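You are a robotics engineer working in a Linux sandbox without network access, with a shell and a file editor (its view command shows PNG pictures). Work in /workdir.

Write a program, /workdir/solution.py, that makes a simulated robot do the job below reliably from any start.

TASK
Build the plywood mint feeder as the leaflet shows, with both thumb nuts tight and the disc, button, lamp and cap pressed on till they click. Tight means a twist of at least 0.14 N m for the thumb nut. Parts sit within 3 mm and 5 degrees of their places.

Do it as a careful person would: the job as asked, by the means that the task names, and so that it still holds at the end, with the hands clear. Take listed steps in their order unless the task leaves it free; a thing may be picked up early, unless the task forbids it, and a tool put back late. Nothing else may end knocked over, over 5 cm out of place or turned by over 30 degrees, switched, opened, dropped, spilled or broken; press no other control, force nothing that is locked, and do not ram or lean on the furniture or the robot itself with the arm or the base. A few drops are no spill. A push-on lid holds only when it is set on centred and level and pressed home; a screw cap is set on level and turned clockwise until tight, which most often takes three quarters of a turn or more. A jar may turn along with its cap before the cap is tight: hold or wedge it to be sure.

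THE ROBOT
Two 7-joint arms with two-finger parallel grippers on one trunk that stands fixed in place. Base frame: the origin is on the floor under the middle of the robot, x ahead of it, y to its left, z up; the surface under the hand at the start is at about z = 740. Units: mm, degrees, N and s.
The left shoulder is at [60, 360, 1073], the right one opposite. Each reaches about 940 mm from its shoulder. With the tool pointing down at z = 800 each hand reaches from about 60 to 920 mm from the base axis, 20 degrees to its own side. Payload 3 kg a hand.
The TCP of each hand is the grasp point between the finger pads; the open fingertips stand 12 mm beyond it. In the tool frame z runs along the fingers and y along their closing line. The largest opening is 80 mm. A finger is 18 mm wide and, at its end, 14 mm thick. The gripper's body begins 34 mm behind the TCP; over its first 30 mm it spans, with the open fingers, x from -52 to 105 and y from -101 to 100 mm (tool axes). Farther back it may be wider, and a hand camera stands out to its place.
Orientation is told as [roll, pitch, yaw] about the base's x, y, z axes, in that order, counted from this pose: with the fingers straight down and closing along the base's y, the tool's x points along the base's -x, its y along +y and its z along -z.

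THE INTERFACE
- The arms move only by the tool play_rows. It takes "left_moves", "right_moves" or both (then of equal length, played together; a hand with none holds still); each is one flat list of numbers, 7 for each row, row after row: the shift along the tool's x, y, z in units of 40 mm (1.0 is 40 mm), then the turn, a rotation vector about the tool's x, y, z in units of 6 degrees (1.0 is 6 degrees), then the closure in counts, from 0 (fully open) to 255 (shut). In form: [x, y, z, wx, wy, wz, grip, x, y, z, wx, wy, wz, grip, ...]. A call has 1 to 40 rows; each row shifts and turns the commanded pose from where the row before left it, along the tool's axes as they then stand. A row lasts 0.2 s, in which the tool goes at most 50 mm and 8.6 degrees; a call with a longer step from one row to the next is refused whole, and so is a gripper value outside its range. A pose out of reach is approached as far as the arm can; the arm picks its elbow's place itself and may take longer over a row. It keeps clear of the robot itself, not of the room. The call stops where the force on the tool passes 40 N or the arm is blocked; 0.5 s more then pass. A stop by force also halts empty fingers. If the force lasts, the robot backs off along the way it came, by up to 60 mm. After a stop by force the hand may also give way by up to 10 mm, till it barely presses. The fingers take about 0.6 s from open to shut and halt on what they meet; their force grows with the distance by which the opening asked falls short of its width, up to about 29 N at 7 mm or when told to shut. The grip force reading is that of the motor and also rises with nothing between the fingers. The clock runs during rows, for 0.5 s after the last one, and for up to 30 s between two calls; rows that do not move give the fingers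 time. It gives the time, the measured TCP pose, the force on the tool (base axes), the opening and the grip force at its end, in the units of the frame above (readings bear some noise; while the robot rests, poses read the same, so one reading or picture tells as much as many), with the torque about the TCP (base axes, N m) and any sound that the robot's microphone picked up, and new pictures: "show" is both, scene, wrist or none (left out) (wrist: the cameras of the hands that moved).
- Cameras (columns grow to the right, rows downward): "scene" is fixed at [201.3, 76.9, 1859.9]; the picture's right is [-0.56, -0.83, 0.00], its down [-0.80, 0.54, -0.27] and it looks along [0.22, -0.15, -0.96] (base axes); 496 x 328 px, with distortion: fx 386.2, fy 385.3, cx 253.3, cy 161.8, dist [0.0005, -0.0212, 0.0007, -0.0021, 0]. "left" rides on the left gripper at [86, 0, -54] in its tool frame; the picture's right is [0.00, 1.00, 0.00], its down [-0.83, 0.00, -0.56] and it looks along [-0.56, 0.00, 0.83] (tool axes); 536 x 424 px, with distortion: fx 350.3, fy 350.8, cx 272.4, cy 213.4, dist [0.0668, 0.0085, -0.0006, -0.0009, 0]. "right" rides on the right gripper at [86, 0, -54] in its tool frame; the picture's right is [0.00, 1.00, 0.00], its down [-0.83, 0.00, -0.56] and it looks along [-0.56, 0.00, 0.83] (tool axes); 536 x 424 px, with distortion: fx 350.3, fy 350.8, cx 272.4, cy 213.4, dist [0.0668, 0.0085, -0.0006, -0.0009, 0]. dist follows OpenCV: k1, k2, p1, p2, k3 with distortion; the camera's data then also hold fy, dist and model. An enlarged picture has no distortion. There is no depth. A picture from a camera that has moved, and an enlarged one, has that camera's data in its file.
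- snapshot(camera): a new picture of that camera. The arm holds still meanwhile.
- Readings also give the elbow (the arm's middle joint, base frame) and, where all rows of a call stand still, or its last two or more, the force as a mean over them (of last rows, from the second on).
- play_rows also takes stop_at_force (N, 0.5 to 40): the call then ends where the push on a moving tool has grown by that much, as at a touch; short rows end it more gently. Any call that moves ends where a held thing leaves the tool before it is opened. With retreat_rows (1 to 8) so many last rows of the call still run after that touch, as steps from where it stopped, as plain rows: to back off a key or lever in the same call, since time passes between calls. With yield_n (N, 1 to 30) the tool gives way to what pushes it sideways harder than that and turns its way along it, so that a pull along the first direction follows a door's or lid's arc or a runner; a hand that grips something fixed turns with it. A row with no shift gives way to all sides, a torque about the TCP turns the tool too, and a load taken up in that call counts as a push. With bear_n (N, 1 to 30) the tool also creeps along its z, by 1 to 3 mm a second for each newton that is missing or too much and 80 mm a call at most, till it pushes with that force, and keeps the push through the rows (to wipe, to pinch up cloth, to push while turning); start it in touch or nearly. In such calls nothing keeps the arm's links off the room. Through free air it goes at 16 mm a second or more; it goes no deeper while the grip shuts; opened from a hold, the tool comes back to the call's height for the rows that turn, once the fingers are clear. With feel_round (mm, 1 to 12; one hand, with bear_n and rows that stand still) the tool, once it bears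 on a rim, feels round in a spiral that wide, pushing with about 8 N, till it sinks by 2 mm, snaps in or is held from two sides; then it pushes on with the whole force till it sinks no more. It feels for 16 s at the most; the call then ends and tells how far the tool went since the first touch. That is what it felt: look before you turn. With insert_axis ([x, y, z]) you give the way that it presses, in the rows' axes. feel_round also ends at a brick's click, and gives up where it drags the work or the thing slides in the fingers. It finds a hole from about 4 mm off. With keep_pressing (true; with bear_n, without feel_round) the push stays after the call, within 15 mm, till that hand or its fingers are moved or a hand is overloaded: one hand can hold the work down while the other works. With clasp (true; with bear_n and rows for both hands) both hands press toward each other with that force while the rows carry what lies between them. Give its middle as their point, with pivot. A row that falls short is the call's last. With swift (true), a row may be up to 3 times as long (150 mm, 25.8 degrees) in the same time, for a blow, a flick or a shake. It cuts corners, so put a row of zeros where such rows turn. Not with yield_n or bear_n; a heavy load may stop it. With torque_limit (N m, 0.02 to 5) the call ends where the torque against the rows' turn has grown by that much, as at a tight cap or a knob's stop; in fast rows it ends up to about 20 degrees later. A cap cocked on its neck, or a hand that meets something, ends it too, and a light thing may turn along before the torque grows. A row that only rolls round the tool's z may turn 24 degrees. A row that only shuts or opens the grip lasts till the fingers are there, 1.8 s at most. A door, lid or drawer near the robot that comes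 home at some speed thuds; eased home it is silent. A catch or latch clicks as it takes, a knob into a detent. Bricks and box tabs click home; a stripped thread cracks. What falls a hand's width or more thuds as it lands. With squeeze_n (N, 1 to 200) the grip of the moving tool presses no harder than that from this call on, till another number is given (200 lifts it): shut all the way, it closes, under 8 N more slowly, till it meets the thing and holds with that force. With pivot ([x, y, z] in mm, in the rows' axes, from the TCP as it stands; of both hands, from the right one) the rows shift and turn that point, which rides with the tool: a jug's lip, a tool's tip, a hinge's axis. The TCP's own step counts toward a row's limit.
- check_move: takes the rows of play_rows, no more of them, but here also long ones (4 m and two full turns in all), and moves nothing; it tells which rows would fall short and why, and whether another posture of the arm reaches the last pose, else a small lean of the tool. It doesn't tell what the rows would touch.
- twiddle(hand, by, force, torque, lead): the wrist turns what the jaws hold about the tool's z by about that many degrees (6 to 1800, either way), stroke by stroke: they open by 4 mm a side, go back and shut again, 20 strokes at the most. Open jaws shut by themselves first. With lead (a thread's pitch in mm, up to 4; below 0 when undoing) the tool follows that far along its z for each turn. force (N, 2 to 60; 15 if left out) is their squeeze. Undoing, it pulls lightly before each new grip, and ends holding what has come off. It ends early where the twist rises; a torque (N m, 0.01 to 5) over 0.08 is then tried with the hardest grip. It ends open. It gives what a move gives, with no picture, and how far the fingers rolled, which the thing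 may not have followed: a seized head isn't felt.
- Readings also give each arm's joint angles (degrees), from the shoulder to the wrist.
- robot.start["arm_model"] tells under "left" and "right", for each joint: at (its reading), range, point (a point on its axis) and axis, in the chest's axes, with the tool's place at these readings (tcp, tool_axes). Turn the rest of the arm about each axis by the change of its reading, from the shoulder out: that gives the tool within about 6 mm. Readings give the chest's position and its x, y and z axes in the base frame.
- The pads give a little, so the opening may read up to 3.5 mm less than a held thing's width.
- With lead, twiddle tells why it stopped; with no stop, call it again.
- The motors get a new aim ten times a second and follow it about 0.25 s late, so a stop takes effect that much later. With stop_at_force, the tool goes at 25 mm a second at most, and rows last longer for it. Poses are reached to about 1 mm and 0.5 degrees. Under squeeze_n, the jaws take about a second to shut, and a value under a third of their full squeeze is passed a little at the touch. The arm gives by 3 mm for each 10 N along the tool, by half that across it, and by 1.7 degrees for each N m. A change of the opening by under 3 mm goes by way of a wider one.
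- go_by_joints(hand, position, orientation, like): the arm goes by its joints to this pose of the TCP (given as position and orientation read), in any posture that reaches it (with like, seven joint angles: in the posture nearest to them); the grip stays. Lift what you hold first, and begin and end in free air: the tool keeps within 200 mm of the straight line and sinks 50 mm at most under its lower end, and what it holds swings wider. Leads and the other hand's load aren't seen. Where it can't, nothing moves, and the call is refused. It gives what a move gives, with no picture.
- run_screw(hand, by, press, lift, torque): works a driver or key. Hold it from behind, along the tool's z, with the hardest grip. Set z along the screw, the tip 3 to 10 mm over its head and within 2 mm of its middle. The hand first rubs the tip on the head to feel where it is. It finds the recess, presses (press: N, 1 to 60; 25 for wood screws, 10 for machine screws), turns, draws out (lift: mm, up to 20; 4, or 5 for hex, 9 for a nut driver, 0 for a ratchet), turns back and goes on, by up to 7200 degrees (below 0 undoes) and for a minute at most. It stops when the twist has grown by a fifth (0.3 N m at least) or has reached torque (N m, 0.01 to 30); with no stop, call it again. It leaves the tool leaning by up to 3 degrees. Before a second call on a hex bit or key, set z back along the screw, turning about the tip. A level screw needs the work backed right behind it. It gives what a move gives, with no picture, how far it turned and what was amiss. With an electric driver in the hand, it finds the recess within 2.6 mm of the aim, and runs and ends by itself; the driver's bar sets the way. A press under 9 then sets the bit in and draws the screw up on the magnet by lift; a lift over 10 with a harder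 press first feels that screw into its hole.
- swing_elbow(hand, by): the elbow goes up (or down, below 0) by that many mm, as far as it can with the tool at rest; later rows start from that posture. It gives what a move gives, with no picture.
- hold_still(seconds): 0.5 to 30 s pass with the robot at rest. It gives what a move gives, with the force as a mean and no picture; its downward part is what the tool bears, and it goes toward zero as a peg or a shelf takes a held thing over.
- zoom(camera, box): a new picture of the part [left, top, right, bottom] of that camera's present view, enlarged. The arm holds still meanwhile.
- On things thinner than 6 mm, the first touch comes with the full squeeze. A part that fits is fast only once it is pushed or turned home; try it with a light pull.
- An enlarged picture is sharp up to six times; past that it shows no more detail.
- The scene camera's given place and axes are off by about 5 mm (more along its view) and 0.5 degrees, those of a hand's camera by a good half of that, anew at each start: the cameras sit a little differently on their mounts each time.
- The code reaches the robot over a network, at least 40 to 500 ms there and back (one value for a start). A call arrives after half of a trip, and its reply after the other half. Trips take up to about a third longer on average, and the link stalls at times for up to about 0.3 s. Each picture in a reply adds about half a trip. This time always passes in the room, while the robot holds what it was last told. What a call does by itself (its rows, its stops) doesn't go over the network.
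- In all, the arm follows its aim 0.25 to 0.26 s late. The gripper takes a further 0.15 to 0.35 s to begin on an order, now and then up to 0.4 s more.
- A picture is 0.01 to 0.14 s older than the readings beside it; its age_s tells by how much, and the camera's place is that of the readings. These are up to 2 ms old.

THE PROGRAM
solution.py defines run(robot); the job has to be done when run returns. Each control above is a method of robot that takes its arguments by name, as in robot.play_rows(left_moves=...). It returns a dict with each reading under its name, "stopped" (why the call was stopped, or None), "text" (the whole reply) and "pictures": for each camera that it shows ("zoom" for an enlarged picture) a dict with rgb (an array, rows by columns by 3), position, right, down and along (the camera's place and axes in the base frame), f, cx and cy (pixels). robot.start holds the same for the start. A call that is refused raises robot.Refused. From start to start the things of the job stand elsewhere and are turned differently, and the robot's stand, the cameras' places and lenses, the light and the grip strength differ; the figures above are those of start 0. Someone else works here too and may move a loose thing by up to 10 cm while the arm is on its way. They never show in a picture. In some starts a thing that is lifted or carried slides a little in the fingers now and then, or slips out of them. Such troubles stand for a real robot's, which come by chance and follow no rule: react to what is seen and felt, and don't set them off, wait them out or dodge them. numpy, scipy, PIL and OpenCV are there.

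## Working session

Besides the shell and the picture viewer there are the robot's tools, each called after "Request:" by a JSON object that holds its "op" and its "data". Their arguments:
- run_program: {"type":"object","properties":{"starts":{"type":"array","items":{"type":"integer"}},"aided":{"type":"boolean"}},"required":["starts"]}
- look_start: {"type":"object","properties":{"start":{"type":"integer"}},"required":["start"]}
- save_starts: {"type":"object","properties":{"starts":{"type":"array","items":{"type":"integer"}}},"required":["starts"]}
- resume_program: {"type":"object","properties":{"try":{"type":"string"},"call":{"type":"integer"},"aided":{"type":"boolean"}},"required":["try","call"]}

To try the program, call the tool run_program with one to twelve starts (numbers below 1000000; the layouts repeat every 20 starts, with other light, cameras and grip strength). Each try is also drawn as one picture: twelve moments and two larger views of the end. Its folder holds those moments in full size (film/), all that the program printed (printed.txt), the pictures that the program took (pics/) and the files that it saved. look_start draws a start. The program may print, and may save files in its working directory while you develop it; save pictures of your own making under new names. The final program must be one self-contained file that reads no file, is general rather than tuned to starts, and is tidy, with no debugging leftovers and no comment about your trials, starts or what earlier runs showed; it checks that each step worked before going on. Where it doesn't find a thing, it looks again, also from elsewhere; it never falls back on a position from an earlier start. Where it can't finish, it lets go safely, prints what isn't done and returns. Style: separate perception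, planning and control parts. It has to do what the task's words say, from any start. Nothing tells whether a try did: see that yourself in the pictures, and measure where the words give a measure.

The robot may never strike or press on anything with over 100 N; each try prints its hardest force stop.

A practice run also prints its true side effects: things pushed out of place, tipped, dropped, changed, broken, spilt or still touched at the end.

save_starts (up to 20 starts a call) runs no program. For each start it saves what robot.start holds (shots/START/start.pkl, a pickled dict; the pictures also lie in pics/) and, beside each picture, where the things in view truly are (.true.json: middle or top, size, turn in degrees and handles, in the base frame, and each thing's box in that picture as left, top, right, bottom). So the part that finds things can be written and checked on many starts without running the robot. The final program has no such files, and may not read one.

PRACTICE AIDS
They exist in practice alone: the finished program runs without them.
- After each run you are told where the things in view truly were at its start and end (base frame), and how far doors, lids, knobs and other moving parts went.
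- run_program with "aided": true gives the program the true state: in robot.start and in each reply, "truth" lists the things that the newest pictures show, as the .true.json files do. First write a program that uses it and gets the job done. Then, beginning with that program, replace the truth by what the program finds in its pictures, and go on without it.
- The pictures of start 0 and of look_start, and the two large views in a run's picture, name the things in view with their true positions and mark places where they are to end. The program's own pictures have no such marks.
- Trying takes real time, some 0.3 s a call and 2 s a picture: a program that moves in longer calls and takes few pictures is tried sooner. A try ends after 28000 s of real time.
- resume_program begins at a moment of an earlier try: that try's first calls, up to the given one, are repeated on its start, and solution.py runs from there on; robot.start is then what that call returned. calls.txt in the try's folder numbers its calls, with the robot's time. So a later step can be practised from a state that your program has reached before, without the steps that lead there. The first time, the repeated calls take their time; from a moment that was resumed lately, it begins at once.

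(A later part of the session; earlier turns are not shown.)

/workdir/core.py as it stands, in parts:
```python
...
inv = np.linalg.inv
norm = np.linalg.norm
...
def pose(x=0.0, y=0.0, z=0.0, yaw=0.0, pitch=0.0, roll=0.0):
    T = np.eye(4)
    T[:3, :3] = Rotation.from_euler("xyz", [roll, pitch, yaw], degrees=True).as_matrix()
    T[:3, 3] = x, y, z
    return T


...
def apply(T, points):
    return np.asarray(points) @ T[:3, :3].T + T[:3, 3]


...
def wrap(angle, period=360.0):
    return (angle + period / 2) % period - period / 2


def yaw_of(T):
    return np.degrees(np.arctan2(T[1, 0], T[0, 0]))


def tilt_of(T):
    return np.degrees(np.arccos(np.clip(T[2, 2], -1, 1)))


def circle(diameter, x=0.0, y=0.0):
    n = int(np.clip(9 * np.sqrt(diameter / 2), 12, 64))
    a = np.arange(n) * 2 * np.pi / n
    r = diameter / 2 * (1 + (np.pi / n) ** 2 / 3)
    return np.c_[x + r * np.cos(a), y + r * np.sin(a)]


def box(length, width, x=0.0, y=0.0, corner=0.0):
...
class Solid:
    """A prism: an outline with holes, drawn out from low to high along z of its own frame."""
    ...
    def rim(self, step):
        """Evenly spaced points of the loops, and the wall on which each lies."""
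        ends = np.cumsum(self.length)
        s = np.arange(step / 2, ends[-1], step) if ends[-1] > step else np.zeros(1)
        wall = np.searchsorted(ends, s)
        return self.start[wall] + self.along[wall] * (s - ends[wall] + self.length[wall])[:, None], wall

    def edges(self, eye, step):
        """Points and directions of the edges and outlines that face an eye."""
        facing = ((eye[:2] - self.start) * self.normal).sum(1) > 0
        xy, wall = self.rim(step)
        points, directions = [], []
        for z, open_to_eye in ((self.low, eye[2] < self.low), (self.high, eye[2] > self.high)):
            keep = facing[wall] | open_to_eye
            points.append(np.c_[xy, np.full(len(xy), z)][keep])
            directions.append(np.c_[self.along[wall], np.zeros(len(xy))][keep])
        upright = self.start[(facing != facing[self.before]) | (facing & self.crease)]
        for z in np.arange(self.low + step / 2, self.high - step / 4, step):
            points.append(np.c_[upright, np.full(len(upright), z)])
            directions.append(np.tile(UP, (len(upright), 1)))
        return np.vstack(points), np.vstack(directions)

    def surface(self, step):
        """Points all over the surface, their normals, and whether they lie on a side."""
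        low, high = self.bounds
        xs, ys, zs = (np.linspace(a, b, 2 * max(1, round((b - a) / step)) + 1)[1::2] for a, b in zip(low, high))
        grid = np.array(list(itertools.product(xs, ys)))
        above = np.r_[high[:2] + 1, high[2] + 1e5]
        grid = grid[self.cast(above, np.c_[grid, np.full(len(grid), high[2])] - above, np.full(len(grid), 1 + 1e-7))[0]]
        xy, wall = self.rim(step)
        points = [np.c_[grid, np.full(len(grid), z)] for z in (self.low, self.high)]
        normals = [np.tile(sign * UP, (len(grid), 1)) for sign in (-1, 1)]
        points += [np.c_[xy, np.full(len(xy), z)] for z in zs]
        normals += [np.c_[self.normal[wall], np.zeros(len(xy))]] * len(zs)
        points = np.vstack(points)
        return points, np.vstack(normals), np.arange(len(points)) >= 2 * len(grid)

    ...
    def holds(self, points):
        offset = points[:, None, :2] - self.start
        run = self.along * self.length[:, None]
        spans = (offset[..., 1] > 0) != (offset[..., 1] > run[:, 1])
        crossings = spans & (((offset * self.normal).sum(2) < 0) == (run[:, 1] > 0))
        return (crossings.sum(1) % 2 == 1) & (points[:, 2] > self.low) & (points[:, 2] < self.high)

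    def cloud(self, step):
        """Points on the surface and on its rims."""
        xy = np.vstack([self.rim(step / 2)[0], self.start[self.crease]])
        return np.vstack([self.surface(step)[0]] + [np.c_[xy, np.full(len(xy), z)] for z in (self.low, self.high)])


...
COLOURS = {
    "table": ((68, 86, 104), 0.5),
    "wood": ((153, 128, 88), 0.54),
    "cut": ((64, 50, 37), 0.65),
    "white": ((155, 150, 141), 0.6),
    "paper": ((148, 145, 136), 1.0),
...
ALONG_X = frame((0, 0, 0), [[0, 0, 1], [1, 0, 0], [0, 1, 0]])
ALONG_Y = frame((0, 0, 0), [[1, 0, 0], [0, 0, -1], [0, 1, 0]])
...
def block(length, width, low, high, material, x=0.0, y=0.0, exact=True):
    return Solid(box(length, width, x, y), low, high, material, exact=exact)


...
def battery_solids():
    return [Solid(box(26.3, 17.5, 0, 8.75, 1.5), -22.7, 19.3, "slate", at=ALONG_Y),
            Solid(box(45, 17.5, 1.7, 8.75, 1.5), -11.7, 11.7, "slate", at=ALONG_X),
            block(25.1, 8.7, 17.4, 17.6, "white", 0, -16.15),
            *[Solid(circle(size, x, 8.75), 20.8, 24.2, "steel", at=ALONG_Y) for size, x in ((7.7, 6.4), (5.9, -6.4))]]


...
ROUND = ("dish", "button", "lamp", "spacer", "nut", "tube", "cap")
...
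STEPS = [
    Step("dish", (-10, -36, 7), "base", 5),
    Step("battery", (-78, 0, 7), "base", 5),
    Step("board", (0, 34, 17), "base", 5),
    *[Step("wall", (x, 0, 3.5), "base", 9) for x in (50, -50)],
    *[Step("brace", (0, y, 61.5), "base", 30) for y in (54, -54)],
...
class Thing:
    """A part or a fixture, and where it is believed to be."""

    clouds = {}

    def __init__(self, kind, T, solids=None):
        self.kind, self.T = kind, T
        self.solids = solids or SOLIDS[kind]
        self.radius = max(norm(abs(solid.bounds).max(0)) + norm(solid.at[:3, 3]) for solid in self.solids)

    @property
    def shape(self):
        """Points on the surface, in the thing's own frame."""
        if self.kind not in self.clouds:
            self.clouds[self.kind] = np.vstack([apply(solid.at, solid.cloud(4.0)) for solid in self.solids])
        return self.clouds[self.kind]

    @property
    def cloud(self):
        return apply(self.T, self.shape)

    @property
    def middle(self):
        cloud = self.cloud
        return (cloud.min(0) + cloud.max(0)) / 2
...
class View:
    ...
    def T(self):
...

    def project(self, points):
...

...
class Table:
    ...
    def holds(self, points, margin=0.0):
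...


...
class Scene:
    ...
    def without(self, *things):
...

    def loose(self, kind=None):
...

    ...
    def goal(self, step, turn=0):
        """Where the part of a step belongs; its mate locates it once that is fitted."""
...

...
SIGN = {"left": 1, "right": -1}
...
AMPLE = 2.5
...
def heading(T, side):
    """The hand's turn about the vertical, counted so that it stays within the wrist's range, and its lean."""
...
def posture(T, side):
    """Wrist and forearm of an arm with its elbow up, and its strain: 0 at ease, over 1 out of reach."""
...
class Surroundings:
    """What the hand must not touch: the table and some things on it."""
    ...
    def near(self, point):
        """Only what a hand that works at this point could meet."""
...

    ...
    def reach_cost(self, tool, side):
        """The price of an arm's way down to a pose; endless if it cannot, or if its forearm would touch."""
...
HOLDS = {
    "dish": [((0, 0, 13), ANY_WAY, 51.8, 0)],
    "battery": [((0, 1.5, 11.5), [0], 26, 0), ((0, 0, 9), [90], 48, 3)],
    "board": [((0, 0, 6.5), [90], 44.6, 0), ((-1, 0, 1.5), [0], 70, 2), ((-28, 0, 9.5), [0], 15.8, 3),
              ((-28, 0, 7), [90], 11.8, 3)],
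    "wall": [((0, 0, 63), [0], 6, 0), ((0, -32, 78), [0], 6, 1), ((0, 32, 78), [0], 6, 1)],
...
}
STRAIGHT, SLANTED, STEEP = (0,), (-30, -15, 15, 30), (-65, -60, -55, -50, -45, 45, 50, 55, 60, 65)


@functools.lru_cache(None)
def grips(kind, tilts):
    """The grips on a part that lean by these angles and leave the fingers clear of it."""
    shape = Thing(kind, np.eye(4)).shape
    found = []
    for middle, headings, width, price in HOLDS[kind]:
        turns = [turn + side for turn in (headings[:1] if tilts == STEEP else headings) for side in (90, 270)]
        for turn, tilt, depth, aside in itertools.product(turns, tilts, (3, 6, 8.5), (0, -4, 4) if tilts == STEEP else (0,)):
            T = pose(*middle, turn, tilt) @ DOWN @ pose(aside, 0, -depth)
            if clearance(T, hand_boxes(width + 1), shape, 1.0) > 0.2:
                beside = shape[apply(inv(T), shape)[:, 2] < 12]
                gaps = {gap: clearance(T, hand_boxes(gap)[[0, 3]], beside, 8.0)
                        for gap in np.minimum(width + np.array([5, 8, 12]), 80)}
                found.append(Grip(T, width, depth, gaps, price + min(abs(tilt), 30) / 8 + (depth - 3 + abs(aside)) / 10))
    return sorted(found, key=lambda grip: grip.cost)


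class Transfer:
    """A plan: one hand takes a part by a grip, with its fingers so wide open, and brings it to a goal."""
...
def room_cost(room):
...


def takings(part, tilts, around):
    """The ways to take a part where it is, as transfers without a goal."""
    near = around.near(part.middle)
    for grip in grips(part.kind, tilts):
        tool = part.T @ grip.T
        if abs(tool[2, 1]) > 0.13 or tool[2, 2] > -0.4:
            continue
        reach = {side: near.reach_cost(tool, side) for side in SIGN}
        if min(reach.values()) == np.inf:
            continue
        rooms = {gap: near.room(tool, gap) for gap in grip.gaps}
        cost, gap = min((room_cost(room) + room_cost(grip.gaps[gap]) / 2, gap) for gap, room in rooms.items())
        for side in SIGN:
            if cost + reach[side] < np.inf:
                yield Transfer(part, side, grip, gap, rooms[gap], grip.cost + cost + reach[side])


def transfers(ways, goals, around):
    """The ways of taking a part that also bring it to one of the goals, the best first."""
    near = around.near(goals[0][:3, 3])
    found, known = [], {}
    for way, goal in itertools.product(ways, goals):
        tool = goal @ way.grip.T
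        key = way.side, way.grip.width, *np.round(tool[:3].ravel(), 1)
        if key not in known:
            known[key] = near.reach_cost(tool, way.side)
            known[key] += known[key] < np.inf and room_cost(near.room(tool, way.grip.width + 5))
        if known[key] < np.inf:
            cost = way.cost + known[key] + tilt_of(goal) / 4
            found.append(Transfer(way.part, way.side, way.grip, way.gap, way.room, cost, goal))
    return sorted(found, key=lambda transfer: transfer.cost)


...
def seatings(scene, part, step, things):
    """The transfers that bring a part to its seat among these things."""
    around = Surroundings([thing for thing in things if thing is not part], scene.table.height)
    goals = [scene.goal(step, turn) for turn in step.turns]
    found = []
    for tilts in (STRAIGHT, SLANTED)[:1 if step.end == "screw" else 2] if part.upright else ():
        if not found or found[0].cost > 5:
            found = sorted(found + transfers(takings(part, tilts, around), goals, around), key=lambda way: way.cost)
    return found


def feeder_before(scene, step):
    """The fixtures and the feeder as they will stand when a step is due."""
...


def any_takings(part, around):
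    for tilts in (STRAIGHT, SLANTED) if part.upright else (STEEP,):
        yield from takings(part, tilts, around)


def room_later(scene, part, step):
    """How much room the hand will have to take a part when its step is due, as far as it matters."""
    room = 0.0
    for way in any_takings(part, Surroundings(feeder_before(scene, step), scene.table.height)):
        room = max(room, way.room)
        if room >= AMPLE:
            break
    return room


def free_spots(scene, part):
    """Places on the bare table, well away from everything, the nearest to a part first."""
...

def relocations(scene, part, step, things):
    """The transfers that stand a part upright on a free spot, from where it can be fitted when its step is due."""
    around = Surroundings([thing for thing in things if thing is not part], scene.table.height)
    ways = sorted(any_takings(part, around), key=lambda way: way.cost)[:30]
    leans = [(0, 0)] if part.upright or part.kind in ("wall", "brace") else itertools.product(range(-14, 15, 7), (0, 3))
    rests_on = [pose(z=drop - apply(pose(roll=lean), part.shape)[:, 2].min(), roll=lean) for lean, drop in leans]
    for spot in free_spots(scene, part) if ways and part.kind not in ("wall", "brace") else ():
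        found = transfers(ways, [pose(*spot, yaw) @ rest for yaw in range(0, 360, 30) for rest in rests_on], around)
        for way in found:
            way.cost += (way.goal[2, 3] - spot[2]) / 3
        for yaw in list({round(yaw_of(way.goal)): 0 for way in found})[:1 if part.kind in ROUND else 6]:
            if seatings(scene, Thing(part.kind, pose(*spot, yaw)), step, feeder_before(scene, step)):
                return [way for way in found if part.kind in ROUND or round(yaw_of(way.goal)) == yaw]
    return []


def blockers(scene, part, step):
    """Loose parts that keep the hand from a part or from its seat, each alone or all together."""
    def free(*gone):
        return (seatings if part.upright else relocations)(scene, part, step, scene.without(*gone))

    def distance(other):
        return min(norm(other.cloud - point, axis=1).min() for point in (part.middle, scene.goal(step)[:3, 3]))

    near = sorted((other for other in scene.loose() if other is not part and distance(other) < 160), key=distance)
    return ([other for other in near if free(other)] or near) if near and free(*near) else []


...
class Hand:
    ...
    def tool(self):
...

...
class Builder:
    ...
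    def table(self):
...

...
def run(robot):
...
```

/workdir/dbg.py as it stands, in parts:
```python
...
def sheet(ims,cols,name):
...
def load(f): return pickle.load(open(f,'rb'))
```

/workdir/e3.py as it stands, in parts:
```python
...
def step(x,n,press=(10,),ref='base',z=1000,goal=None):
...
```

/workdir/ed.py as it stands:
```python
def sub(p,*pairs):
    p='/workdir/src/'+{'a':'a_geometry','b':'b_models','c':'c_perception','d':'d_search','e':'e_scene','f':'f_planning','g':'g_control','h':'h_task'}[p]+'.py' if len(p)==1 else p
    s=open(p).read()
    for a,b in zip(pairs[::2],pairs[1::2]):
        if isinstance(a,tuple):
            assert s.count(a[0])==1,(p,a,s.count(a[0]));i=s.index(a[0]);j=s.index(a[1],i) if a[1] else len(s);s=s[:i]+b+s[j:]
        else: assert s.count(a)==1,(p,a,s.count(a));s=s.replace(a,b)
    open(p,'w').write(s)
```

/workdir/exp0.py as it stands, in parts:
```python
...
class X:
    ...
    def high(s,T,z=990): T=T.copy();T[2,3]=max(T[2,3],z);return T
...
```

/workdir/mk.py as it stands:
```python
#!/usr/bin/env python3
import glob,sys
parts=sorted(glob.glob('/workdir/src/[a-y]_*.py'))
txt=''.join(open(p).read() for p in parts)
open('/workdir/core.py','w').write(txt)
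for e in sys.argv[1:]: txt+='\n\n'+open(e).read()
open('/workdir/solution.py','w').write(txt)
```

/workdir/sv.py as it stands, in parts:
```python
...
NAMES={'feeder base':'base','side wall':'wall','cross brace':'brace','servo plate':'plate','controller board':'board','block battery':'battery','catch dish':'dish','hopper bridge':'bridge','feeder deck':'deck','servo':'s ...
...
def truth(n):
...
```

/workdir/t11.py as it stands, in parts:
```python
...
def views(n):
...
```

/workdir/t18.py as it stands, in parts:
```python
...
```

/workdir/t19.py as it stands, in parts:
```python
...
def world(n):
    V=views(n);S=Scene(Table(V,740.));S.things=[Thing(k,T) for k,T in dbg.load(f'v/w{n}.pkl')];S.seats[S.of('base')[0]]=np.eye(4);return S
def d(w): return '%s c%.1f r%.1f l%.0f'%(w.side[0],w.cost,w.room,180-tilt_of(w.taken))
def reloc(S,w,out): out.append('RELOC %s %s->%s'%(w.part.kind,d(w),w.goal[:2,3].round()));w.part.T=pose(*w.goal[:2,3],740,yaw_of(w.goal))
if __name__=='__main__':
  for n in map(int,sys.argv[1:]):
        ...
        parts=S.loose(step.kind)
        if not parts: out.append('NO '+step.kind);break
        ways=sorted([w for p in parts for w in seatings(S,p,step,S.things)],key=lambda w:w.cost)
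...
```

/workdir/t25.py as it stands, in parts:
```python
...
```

View /workdir/v/a.png

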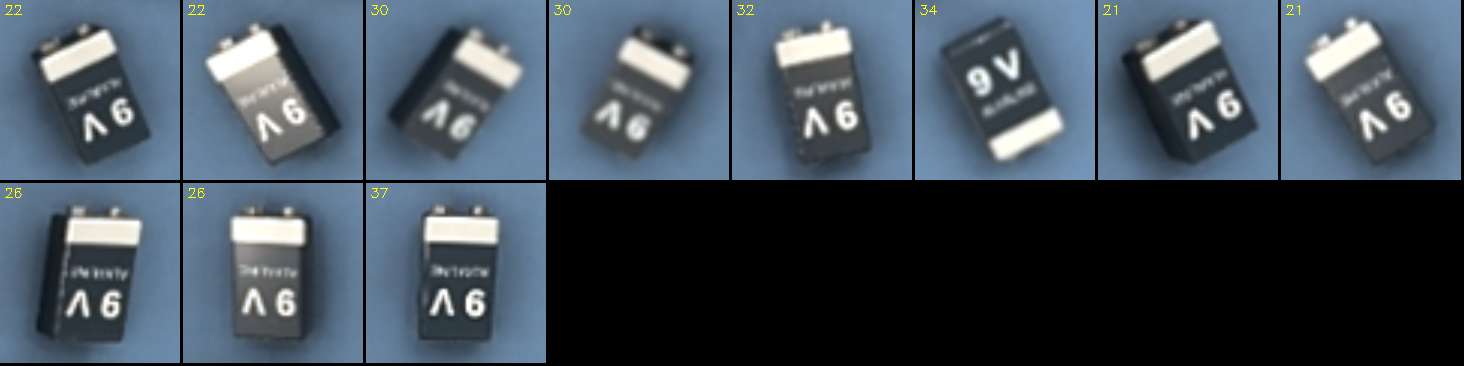

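```bash
cd /workdir && python3 - <<'E'
from ed import sub
sub('b', ('def battery_solids():','def knob_solids'), '''def battery_solids():
    return [Solid(box(26, 17.4, 0, 8.7, 1.5), -22.5, 19.3, "slate", at=ALONG_Y),
            Solid(box(45, 17.4, 1.5, 8.7, 1.5), -11.5, 11.5, "slate", at=ALONG_X),
            block(25.3, 8.8, 17, 17.5, "white", 0, -16.3), block(24, 34, 17, 17.5, "label", 0, 5.1, False),
            block(19, 9.5, 17.5, 17.6, "print", 0, 9, False),
            *[Solid(circle(size, x, 8.7), 20.5, 24.1, "steel", at=ALONG_Y) for size, x in ((7.6, 6.4), (6, -6.4))]]


''', '''    "slate": ((36, 44, 52), 0.5),
''', '''    "slate": ((36, 44, 52), 0.5),
    "label": ((48, 53, 58), 0.5),
    "print": ((82, 86, 88), 0.5),
''')
sub('d', ('        found = []\n        while len(found) < 5','def same_pose'), '''        found = []
        for _ in range(14):
            least = 0.3 * max((score for score, _ in found), default=0)
            if scores.max() <= least or sum(score > least for score, _ in found) == 5:
                break
            best = places[scores.argmax()]
            apart = norm(places[:, :3] - best[:3], axis=1) / (8 + self.radius / 4) + abs(wrap(places[:, 3] - best[3])) / 150
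            share = 1.0
            while share > 0.15:
                tries = best + np.vstack([np.zeros(4), share * wander * chance.normal(size=(40, 4))])
                merit = self.score(tries, evidence, 1200 if self.radius > 150 else 250)
                share *= 0.95 if merit.max() > max(merit[0], 0) * 1.01 + 0.1 else 0.55
                best, score = tries[merit.argmax()], max(merit.max(), 0)
            thing = Thing(self.kind, pose(*best) @ self.T)
            if self.radius < 50:
                gain, covered = sum(e.gain(thing) for e in evidence)
                score = max(gain, 0) / np.sqrt(covered + self.bulk / 8)
            scores[apart < (1 if score else 2.2)] = -np.inf
            found += [(score, thing)] if score else []
        return found


''')
E
python3 mk.py dev.py; python3 t18.py 22 battery 2>&1 | head -4 | cut -c1-200;python3 t25.py battery 20_40 20_43 20_47 20_50; (timeout 900 python3 t11.py 21 22 23 24 25 26 27 28 29 20 > o1.txt 2>&1 &) ; timeout 900 python3 t11.py 30 31 32 33 34 35 36 37 38 39 > o2.txt 2>&1; sleep 15; cat o1.txt o2.txt | cut -c1-400
```

```text
battery [(array([685., 246., 749.]), -64.0)]
   [689. 247. 749.] 0/0 y-59 s6.3 -> [686. 246. 749.] y-64 merit 5.8 match 0.62 gain 216/594
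   [ 618. -290.  753.] 89/13 y179 s1.6 -> [ 617. -292.  753.] y-1 merit 0.7 match 0.14 gain 36/437
   [ 618. -258.  753.] 89/13 y-179 s1.3 -> [ 616. -259.  753.] y2 merit 0.7 match 0.16 gain 43/444
20_40 46 battery 0.78 [-0.1  0.1  0.4]  0.84 [-0.9  0.4  0.5 -0.   2.3  0.4]  0.84 [-0.9  0.4  0.5 -0.   2.3  0.4]
20_43 27 battery 0.74 [-0.   0.1  0.4]  0.82 [-1.6  0.   0.   0.2  2.2  0.6]  0.81 [-1.6 -0.   0.   0.2  2.2  0.6]
20_47 43 battery 0.83 [-0.  -0.5 -0.1]  0.69 [-0.4  0.2  0.1 -0.2 -0.2 -0.1]  0.70 [-0.5  0.2  0.1 -0.2 -0.2  0. ]
20_50 32 battery 0.71 [ 0.  -0.6 -0.2]  0.65 [-0.5  0.8  0.7  0.1  0.1 -0.4]  0.72 [-0.5  0.8  0.8 -0.  -0.1 -0.4]
Still running in the background as job /tmp/bash_jobs.1000/e1a6fbbc300a (pid 5590).
```

```bash
cd /workdir && sleep 30; cat o1.txt o2.txt | sed -E 's/(button|lamp|spacer|nut|brace) 0\/[03] e-?[01] y-?0 q0\.[34][0-9];? ?//g' | cut -c1-300; (timeout 500 python3 t19.py 21 22 23 24 25 26 27 28 29 20 > p1.txt 2>&1 &) ; timeout 500 python3 t19.py 30 31 32 33 34 35 36 37 38 39 > p2.txt 2>&1; sleep 25; cat p1.txt p2.txt | sed -E 's/board l c[45]\.[0-9] r[0-9.]+ l0;? ?//' | cut -c1-330
```

```text
21 70s closer 5 missing ['button'] cap 0/0 e-1 y0 q0.45; servo 89/10 e3 y0 q0.81; 
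22 74s closer 6 missing [] leaflet 0/0 e-1 y0 q0.49; servo 0/0 e1 y1 q0.49; 
23 74s closer 2 missing [] nut 0/0 e176 y0 q0.47; 
24 69s closer 3 missing [] nut 0/0 e-1 y0 q0.29; spacer 0/2 e3 y0 q0.52; 
25 56s closer 0 missing [] lamp 85/8 e-1 y0 q0.54
26 57s closer 3 missing ['cap'] lamp 84/8 e-1 y0 q0.73; 
27 56s closer 3 missing [] 
28 63s closer 5 missing ['cap'] nut 90/10 e-1 y0 q0.47; 
29 50s closer 2 missing [] servo 89/10 e1 y0 q0.68; 
20 52s closer 3 missing [] servo 0/0 e0 y2 q0.45; 
30 66s closer 5 missing ['button'] brace 0/3 e0 y0 q0.50; brace 0/3 e0 y0 q0.29; 
31 68s closer 1 missing [] 
32 76s closer 4 missing ['servo'] 
33 67s closer 2 missing [] disc 0/0 e2 y12 q0.77; 
34 62s closer 3 missing ['cap'] nut 90/10 e-1 y0 q0.53; 
35 54s closer 0 missing [] button 0/7 e2 y0 q0.56
36 48s closer 2 missing [] 
37 53s closer 1 missing ['servo', 'button'] 
38 55s closer 3 missing ['lamp', 'spacer'] 
39 49s closer 2 missing [] nut 0/7 e-1 y0 q0.79; 
21 16s board l c7.4 r3.8 l15; [servo]; RELOC servo r c9.0 r8.0 l30->[ 480. -520.]; NO button
22 7s board l c6.7 r8.0 l0
23 7s 
24 12s [servo]; RELOC servo r c3.0 r8.0 l0->[ 360. -550.]; servo r c5.8 r8.0 l15; [nut]; RELOC nut r c3.8 r8.0 l15->[ 600. -280.]
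25 94s brace l c6.4 r7.3 l15; [lamp]; RELOC lamp r c8.8 r5.6 l30->[ 480. -430.]; FAIL spacer
26 41s [dish] ahead 0.0; RELOC nut r c2.1 r4.2 l0->[ 690. -430.]; [battery]; RELOC battery l c1.3 r8.0 l0->[660. 380.]; [battery]; RELOC battery l c1.3 r8.0 l0->[660. 380.]; [battery]; RELOC battery l c1.3 r8.0 l0->[660. 380.]; [battery]; RELOC battery l c1.3 r8.0 l0->[660. 380.]; [battery]; RELOC battery l c1.3 r8.0 l0->[660. 3
27 13s [dish] ahead 0.0; RELOC nut r c2.8 r4.2 l0->[ 420. -460.]; brace r c4.7 r7.0 l0; brace r c4.8 r7.0 l0; spacer r c4.6 r1.3 l0
28 19s FAIL board; FAIL nut; NO cap
29 31s [dish] ahead 0.0; RELOC spacer r c2.2 r4.5 l0->[ 420. -430.]; board l c7.3 r3.8 l15; [servo]; RELOC servo r c9.0 r8.0 l30->[ 540. -490.]; spacer r c7.4 r1.8 l30
30 15s [dish] ahead 0.0; RELOC spacer r c1.6 r5.2 l0->[ 570. -490.]; NO button; [nut]; RELOC nut r c3.8 r8.0 l15->[ 540. -430.]
31 8s 
32 6s NO servo
33 11s board l c7.3 r3.8 l15; lamp r c5.1 r7.6 l15; [nut]; RELOC nut r c3.8 r8.0 l15->[ 450. -490.]
34 11s [nut]; RELOC nut r c9.6 r8.0 l30->[ 570. -370.]; NO cap
35 30s [dish] ahead 0.0; RELOC nut r c1.9 r8.0 l0->[ 660. -190.]; brace l c6.4 r7.3 l15; [servo]; RELOC servo r c4.3 r8.0 l0->[ 690. -370.]; servo r c6.5 r8.0 l15
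36 59s servo r c5.0 r8.0 l15; FAIL nut
37 24s [battery]; RELOC battery l c1.3 r8.0 l0->[660. 590.]; [battery]; RELOC battery l c1.3 r8.0 l0->[660. 590.]; [battery]; RELOC battery l c1.3 r8.0 l0->[660. 590.]; [battery]; RELOC battery l c1.3 r8.0 l0->[660. 590.]; [battery]; RELOC battery l c1.3 r8.0 l0->[660. 590.]; NO servo; NO button
38 42s [battery]; RELOC tube l c1.3 r8.0 l0->[690. 290.]; [battery]; RELOC disc l c1.6 r8.0 l0->[660. 440.]; [battery]; RELOC board l c1.9 r8.0 l0->[510. 470.]; [battery]; RELOC battery l c6.8 r7.3 l15->[390. 470.]; [battery]; RELOC battery l c2.5 r8.0 l0->[390. 470.]; NO lamp; NO spacer
39 17s 
```

```bash
cd /workdir && cat > t29.py <<'E'
from t19 import *
def plan_map(things,label,marks=()):
    s=.62;im=np.full((int(560*s),int(1250*s),3),60,np.uint8)
    P=lambda p:np.int32(np.c_[(625-p[...,1].ravel())*s,(840-p[...,0].ravel())*s])
    for t in sorted(things,key=lambda t:t.cloud[:,2].max()):
        if t.kind=='leaflet': continue
        for so in sorted(t.solids,key=lambda so:so.high):
            c=apply(t.T@so.at,so.cloud(6.));col=tuple(min(255,int(1.5*v)) for v in COLOURS[so.face][0][::-1]);h=cv2.convexHull(P(c));cv2.fillConvexPoly(im,h,col);cv2.polylines(im,[h],True,(0,0,0))
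    for t in things:
        if t.radius<55 or t.kind=='wall': cv2.putText(im,t.kind[:4]+('%d'%(t.T[2,3]-740) if t.T[2,3]>741 and t.kind in ROUND else ''),tuple(int(v) for v in P(t.middle)[0]+[6,-4]),0,.36,(0,255,255),1)
    cv2.putText(im,label,(4,16),0,.55,(0,255,255),1);return im
if __name__=='__main__': dbg.sheet([plan_map(world(int(n)).things,n) for n in sys.argv[1:]],2,'v/a.png')
E
python3 t29.py 25 26 28 36 37 38
```

```text
(no output)
```

View /workdir/v/a.png

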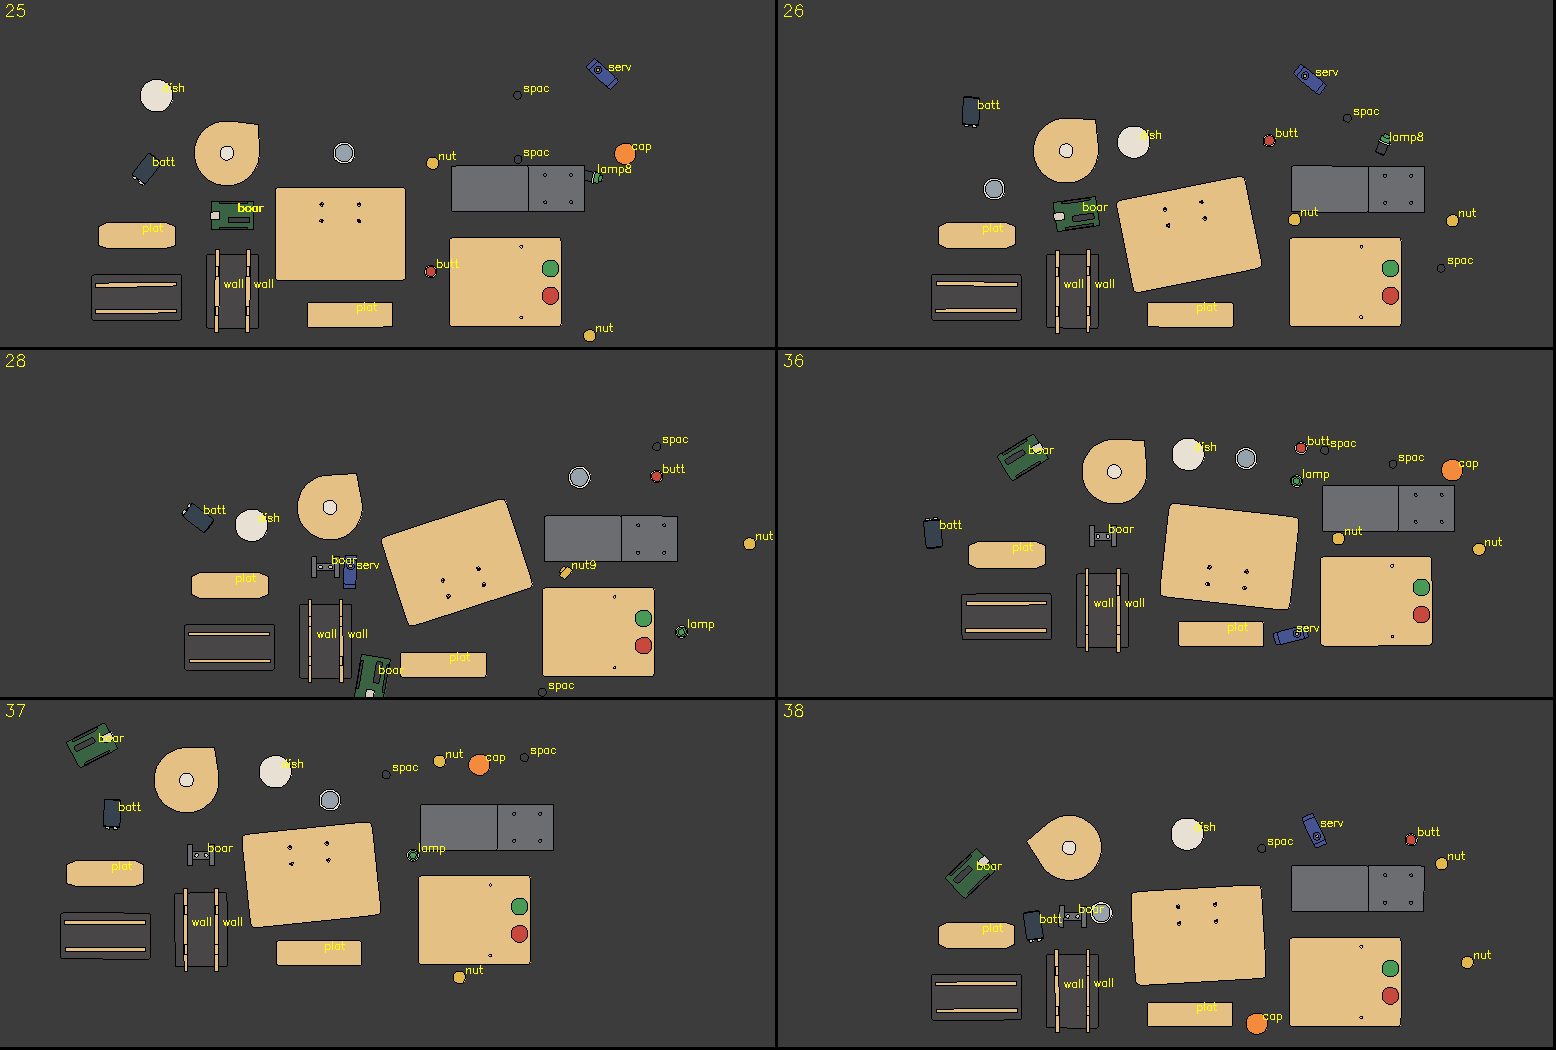

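```bash
cd /workdir && python3 - <<'E'
from ed import sub
sub('a', ('        above = np.r_[high[:2] + 1','        xy, wall = self.rim(step)\n        points = [np.c_[grid'), '''        grid = grid[self.holds(np.c_[grid, np.full(len(grid), zs[0])])]
''')
sub('f', '''    "battery": [((0, 1.5, 11.5), [0], 26, 0), ((0, 0, 9), [90], 48, 3)],''','''    "battery": [((0, 1.5, 13), [0], 26, 0), ((0, 0, 11.5), [90], 48, 3)],''',
('STRAIGHT, SLANTED, STEEP =','@functools'), '''# Sets of ways to come at a part: the lean of the fingers, and how far aside from their middle they hold it.
STRAIGHT = ((0, 0),)
SLANTED = tuple(itertools.product((-30, -15, 15, 30), [0]))
GLANCING = tuple(itertools.product((-40, -30, -20, -10, 0, 10, 20, 30, 40), (-5.5, 5.5)))
STEEP = tuple(itertools.product((-65, -60, -55, -50, -45, 45, 50, 55, 60, 65), (-4, 0, 4)))


''', ('def grips(kind, tilts):','            T = pose(*middle'), '''def grips(kind, manners):
    """The grips of these manners on a part that leave the fingers clear of it."""
    shape = Thing(kind, np.eye(4)).shape
    found = []
    for middle, headings, width, price in HOLDS[kind]:
        turns = [turn + side for turn in (headings[:1] if manners == STEEP else headings) for side in (90, 270)]
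        for turn, (tilt, aside), depth in itertools.product(turns, manners, (3, 6, 8.5)):
''', 'def takings(part, tilts, around):','def takings(part, manners, around):','for grip in grips(part.kind, tilts):','for grip in grips(part.kind, manners):',
('    for tilts in (STRAIGHT, SLANTED)[:1 if step.end','    return found\n\n\ndef feeder_before'), '''    for manners in (STRAIGHT, SLANTED)[:1 if step.end == "screw" else 2] if part.upright else ():
        if not found or found[0].cost > 5:
            found = sorted(found + transfers(takings(part, manners, around), goals, around), key=lambda way: way.cost)
''', ('    for tilts in (STRAIGHT, SLANTED) if part.upright else (STEEP,)','def room_later'), '''    room = 0.0
    for manners in (STRAIGHT, SLANTED, GLANCING) if part.upright else (STEEP,):
        for way in takings(part, manners, around) if room < AMPLE else ():
            room = max(room, way.room)
            yield way


''', ('    near = sorted((other for other in scene.loose() if other is not part', None), '''    near = sorted((other for other in scene.loose() if other is not part and other.kind not in ("wall", "brace")
                   and distance(other) < 160), key=distance)
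    if not near or not free(*near):
        return []
    for other in near[::-1]:
        if free(*(each for each in near if each is not other)):
            near.remove(other)
    return near
''', 'Loose parts that keep the hand from a part or from its seat, each alone or all together.','The fewest loose parts that have to go for a part to be brought to its seat, or stood up.')
E
python3 mk.py dev.py; cat > t30.py <<'E'
from t19 import *
for n,kind,gone in (28,'board',''),(28,'nut','deck'),(36,'nut','deck'),(25,'spacer','deck'):
    S=world(n);step=[s for s in STEPS if s.kind==kind][0]
    for p in S.loose(kind):
        for name,th in ('now',S.without(p)),('due',feeder_before(S,step)):
            t0=time.time();ar=Surroundings(th,740.);w=sorted(any_takings(p,ar),key=lambda w:w.cost);print(n,kind,p.middle.round(),name,len(w),[d(x)+' w%.0f'%x.grip.width for x in w[:3]],'%.1fs'%(time.time()-t0))
        print('   reloc',[d(x) for x in relocations(S,p,step,S.things)[:2]],len(free_spots(S,p)))
E
python3 t30.py
```

```text
28 board [311.  24. 746.] now 8 ['l c9.7 r8.0 l40 w16', 'l c9.9 r8.0 l40 w16', 'l c10.4 r6.8 l30 w16'] 1.0s
28 board [311.  24. 746.] due 2 ['r c4.4 r8.0 l0 w16', 'l c4.6 r8.0 l0 w16'] 0.0s
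   reloc ['l c10.2 r8.0 l40', 'l c10.4 r8.0 l40'] 9
28 nut [ 527. -584.  747.] now 40 ['r c1.1 r8.0 l0 w20', 'r c1.1 r8.0 l0 w20', 'r c1.1 r8.0 l0 w20'] 0.2s
28 nut [ 527. -584.  747.] due 40 ['r c1.1 r8.0 l0 w20', 'r c1.1 r8.0 l0 w20', 'r c1.1 r8.0 l0 w20'] 0.1s
   reloc ['r c1.6 r8.0 l0', 'r c1.6 r8.0 l0'] 10
28 nut [ 480. -288.  750.] now 0 [] 0.3s
28 nut [ 480. -288.  750.] due 0 [] 0.2s
   reloc [] 10
36 nut [ 536. -279.  747.] now 10 ['r c2.1 r4.3 l0 w20', 'r c2.1 r4.3 l0 w20', 'r c2.3 r4.6 l0 w20'] 7.4s
36 nut [ 536. -279.  747.] due 0 [] 7.0s
   reloc ['r c2.9 r4.3 l0', 'r c2.9 r4.3 l0'] 10
36 nut [ 518. -506.  747.] now 40 ['r c1.1 r8.0 l0 w20', 'r c1.1 r8.0 l0 w20', 'r c1.1 r8.0 l0 w20'] 0.2s
36 nut [ 518. -506.  747.] due 40 ['r c1.1 r8.0 l0 w20', 'r c1.1 r8.0 l0 w20', 'r c1.1 r8.0 l0 w20'] 0.2s
   reloc ['r c1.6 r8.0 l0', 'r c1.6 r8.0 l0'] 10
25 spacer [ 583. -210.  752.] now 62 ['r c2.0 r3.6 l0 w13', 'r c2.0 r3.6 l0 w13', 'r c2.2 r3.1 l0 w13'] 8.6s
25 spacer [ 583. -210.  752.] due 64 ['r c2.0 r3.6 l0 w13', 'r c2.0 r3.6 l0 w13', 'r c2.2 r3.1 l0 w13'] 8.6s
   reloc ['r c2.5 r3.6 l0', 'r c2.5 r3.6 l0'] 10
25 spacer [ 686. -210.  752.] now 68 ['r c2.7 r8.0 l15 w13', 'r c2.7 r8.0 l15 w13', 'r c2.7 r8.0 l15 w13'] 1.7s
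25 spacer [ 686. -210.  752.] due 74 ['r c2.7 r8.0 l15 w13', 'r c2.7 r8.0 l15 w13', 'r c2.7 r8.0 l15 w13'] 2.1s
   reloc ['r c3.2 r8.0 l15', 'r c3.2 r8.0 l15'] 10
```

```bash
cd /workdir && ps aux | grep python | grep -v grep | wc -l; cat > t31.py <<'E'
from t19 import *
import cProfile,pstats
S=world(25);p=min(S.loose('spacer'),key=lambda p:p.T[0,3]);ar=Surroundings(S.without(p),740.)
cProfile.run('w=list(any_takings(p,ar))','/tmp/p');pstats.Stats('/tmp/p').sort_stats('cumtime').print_stats(9);print(len(ar.near(p.middle).points))
E
python3 t31.py | tail -16 | cut -c1-140
```

```text
1
   Ordered by: cumulative time
   List reduced from 98 to 9 due to restriction <9>

   ncalls  tottime  percall  cumtime  percall filename:lineno(function)
        1    0.000    0.000   13.409   13.409 {built-in method builtins.exec}
        1    0.000    0.000   13.408   13.408 <string>:1(<module>)
       63    0.000    0.000   13.408    0.213 /workdir/core.py:1491(any_takings)
       65    0.095    0.001   13.408    0.206 /workdir/core.py:1430(takings)
     3312    1.179    0.000    7.252    0.002 /workdir/core.py:1338(reach_cost)
     7732    1.754    0.000    5.518    0.001 /workdir/core.py:1193(posture)
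    11565    2.851    0.000    4.452    0.000 /workdir/core.py:1225(clearance)
     4887    0.103    0.000    3.860    0.001 /workdir/core.py:1328(room)
     6630    0.034    0.000    3.074    0.000 /workdir/core.py:1342(<genexpr>)


13716
```

```bash
cd /workdir && python3 - <<'E'
from ed import sub
sub('f', ('        if abs(tool[2, 1]) > 0.13 or tool[2, 2] > -0.4:','def transfers('), '''        if abs(tool[2, 1]) > 0.13 or tool[2, 2] > -0.4 or near.room(tool, min(grip.gaps)) < 1:
            continue
        rooms = {gap: near.room(tool, gap) for gap in grip.gaps}
        cost, gap = min((room_cost(room) + room_cost(grip.gaps[gap]) / 2, gap) for gap, room in rooms.items())
        for side in SIGN:
            total = grip.cost + cost + near.reach_cost(tool, side)
            if total < np.inf:
                yield Transfer(part, side, grip, gap, rooms[gap], total)


''', ('def relocations(scene','    ways = sorted(any_takings'), '''def relocations(scene, part, step, things):
    """The transfers that stand a part upright on a free spot, from where it can be fitted when its step is due."""
    around = Surroundings([thing for thing in things if thing is not part], scene.table.height)
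    then = feeder_before(scene, step) if part.kind != scene.due.kind else [thing for thing in things if thing is not part]
''', 'step, feeder_before(scene, step)):','step, then):')
sub('e','''    @property
    def reference(self):''','''    @property
    def due(self):
        """The next step of the leaflet."""
        return STEPS[len(self.seats) - 1]

    @property
    def reference(self):''')
sub('t19.py',"if not parts: out.append('NO '+step.kind);break","if not parts: out.append('NO '+step.kind);p=Thing(step.kind,S.goal(step));S.things.append(p);S.seats[p]=step.seat;break")
E
python3 mk.py dev.py;(timeout 500 python3 t19.py 21 22 23 24 25 26 27 28 29 20 > p1.txt 2>&1 &) ; timeout 500 python3 t19.py 30 31 32 33 34 35 36 37 38 39 > p2.txt 2>&1; sleep 45; cat p1.txt p2.txt | sed -E 's/board l c[45]\.[0-9] r[0-9.]+ l0;? ?//; s/RELOC //g' | cut -c1-330
```

```text
21 21s board l c7.4 r3.8 l15; [servo]; servo r c9.0 r8.0 l30->[ 480. -520.]; NO button
22 8s board l c6.7 r8.0 l0
23 9s 
24 15s [servo]; servo r c3.0 r8.0 l0->[ 360. -550.]; servo r c5.8 r8.0 l15; [nut]; nut r c3.8 r8.0 l15->[ 600. -280.]
25 34s brace l c6.4 r7.3 l15; [lamp]; lamp r c8.8 r5.6 l30->[ 480. -430.]; [spacer]; spacer r c2.5 r3.6 l0->[ 660. -250.]
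26 46s [dish] ahead 0.0; nut r c2.1 r4.2 l0->[ 690. -430.]; FAIL battery; servo r c5.0 r8.0 l15; [lamp]; lamp r c8.6 r8.0 l30->[ 600. -520.]; NO cap
27 10s [dish] ahead 0.0; nut r c2.8 r4.2 l0->[ 420. -460.]; brace r c4.7 r7.0 l0; brace r c4.8 r7.0 l0; spacer r c4.6 r1.3 l0
28 11s [board]; board l c10.2 r8.0 l40->[570. 410.]; FAIL nut; NO cap
29 21s [dish] ahead 0.0; spacer r c2.2 r4.5 l0->[ 420. -430.]; board l c7.3 r3.8 l15; [servo]; servo r c9.0 r8.0 l30->[ 540. -490.]; spacer l c7.4 r1.8 l30
30 19s NO button; [spacer]; spacer r c2.5 r3.6 l0->[ 540. -430.]; [nut]; nut r c3.8 r8.0 l15->[ 540. -430.]
31 10s 
32 9s NO servo
33 11s board l c7.3 r3.8 l15; lamp r c5.1 r7.6 l15; [nut]; nut r c3.8 r8.0 l15->[ 450. -490.]
34 14s [nut]; nut r c9.6 r8.0 l30->[ 570. -370.]; NO cap
35 24s [dish] ahead 0.0; nut r c1.9 r8.0 l0->[ 660. -190.]; brace l c6.4 r7.3 l15; [servo]; servo r c4.3 r8.0 l0->[ 690. -370.]; servo r c6.5 r8.0 l15
36 12s [dish] ahead 0.0; nut r c2.9 r4.3 l0->[ 420. -520.]; servo r c5.0 r8.0 l15
37 18s FAIL battery; NO servo; NO button
38 8s battery r c11.0 r7.1 l15; NO lamp; NO spacer
39 13s 
```

```bash
cd /workdir && cat > t32.py <<'E'
from t19 import *
for n in 26,37,38:
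    S=world(n);p=S.loose('battery')[0];step=STEPS[1];dish=S.loose('dish')[0];dish.T=S.goal(STEPS[0]);S.seats[dish]=STEPS[0].seat;G=S.goal(step);near=Surroundings(S.without(p),740.).near(G[:3,3]);print(n,G[:3,3].round(),yaw_of(G).round(),p.middle.round(),[s[:2].round() for s in free_spots(S,p)])
    for g in grips('battery',STRAIGHT)+grips('battery',SLANTED):
        tool=G@g.T;r=near.room(tool,g.width+5)
        if r>0.5: print('  w%.0f d%.1f lean%.0f'%(g.width,g.depth,180-tilt_of(tool)),'yaw %.0f'%heading(tool,'left')[0],'room %.1f'%r,[(round(posture(tool,s)[2],2),round(near.reach_cost(tool,s),1)) for s in SIGN])
E
python3 t32.py | sed 's/np.float64//g; s/array//g'
```

```text
26 [446.  38. 747.] -79.0 [659. 313. 749.] [([660., 380.]), ([600., 440.]), ([690., 470.]), ([510., 470.]), ([570., 350.]), ([630., 260.]), ([420., 470.]), ([ 690., -460.]), ([ 630., -520.]), ([ 690., -370.])]
  w48 d8.5 lean0 yaw -259 room 3.0 [((1.81), inf), (0, 0.0)]
  w48 d8.5 lean15 yaw -259 room 0.9 [((1.27), inf), (0, 0.0)]
  w48 d8.5 lean15 yaw -259 room 1.3 [((1.26), inf), (0, 0.0)]
  w48 d8.5 lean15 yaw -79 room 0.9 [(0, 0.0), ((0.37), (1.6))]
37 [550. 200. 747.] -84.0 [656. 444. 749.] [([660., 590.]), ([570., 620.]), ([480., 620.]), ([ 510., -340.]), ([ 690., -370.]), ([ 600., -370.]), ([ 450., -400.]), ([ 540., -430.])]
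  w48 d8.5 lean0 yaw 96 room 3.0 [((1.26), inf), ((0.09), (1.2))]
  w26 d8.5 lean30 yaw 6 room 0.8 [(0, 0.0), ((2.07), inf)]
  w26 d8.5 lean30 yaw -174 room 0.8 [(0, 0.0), ((2.07), inf)]
  w48 d8.5 lean15 yaw 96 room 0.9 [((1.92), inf), (0, (1.0))]
  w48 d8.5 lean15 yaw -84 room 0.9 [(0, 0.0), ((1.33), inf)]
38 [456.  25. 747.] -87.0 [475. 213. 749.] [([510., 470.]), ([660., 410.]), ([600., 470.]), ([420., 500.]), ([690., 290.]), ([690., 500.]), ([ 690., -340.]), ([ 690., -490.]), ([ 630., -550.]), ([ 510., -550.])]
  w48 d8.5 lean0 yaw 93 room 3.0 [((1.98), inf), (0, 0.0)]
  w48 d8.5 lean15 yaw -267 room 0.9 [((1.47), inf), (0, 0.0)]
  w48 d8.5 lean15 yaw 93 room 1.3 [((0.75), inf), (0, 0.0)]
  w48 d8.5 lean15 yaw -87 room 0.9 [(0, 0.0), ((0.63), inf)]
```

```bash
cd /workdir && python3 - <<'E'
from ed import sub
sub('f', '''    "battery": [((0, 1.5, 13), [0], 26, 0), ((0, 0, 11.5), [90], 48, 3)],''','''    "battery": [*[((0, 1.5 + y, 13), [0], 26, abs(y) / 12) for y in (-12, 0, 12)], ((0, 0, 12), [90], 48, 3)],''')
E
python3 mk.py dev.py; python3 t19.py 26 37 38 | cut -c1-250; cat > t33.py <<'E'
from t11 import *
ims=[]
for n in map(int,sys.argv[1:]):
    V=views(n);T=truth(n);W=[Thing(k,t) for k,t in dbg.load(f'v/w{n}.pkl')];h=[t for t in W if t.kind=='holder'][0];c=apply(h.T,(0,-20,20))
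    print(n,[(NAMES.get(o['name']),apply(inv(h.T),o['centre']).round(),o['size']) for o in T if 'centre' in o and norm(np.array(o['centre'])-c)<110])
    for v in sorted(V,key=lambda v:norm(v.project(c)-v.centre))[:2]:
        p=v.project(c);s=2.6;M=np.array([[s,0,200-s*p[0]],[0,s,150-s*p[1]]])
        ims.append(cv2.warpAffine(np.clip(v.raw*v.camera.gain*2,0,255).astype(np.uint8)[:,:,::-1],M,(400,300),flags=2));cv2.putText(ims[-1],str(n),(4,14),0,.45,(0,255,255),1)
dbg.sheet(ims,4,'v/a.png')
E
python3 t33.py 32 37 38 24 | sed 's/array//g'
```

```text
26 24s [dish] ahead 0.0; RELOC nut r c2.1 r4.2 l0->[ 690. -430.]; battery l c10.0 r3.1 l15; board l c4.8 r7.1 l0; servo r c5.0 r8.0 l15; [lamp]; RELOC lamp r c8.6 r8.0 l30->[ 600. -520.]; NO cap
37 8s battery l c6.0 r8.0 l15; board l c4.9 r8.0 l0; NO servo; NO button
38 6s battery r c10.3 r7.1 l15; board l c4.9 r8.0 l0; NO lamp; NO spacer
32 [('servo', ([-1., 25., 29.]), [54.0, 20.0, 53.0]), ('tube', ([94., -4., 42.]), [35.0, 35.0, 85.0]), ('button', ([66., 60., 16.]), [20.0, 20.0, 32.0])]
37 [('servo', ([ 0., 25., 29.]), [54.0, 20.0, 53.0]), ('lamp', ([-45.,  74.,  16.]), [20.0, 20.0, 32.0])]
38 [('servo', ([93., 25., 26.]), [54.0, 20.0, 53.0]), ('spacer', ([-23., -36.,  12.]), [13.0, 13.0, 25.0])]
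24 [('spacer', ([  -9., -106.,   17.]), [13.0, 13.0, 25.0]), ('button', ([78.,  6., 16.]), [20.0, 20.0, 32.0])]
```

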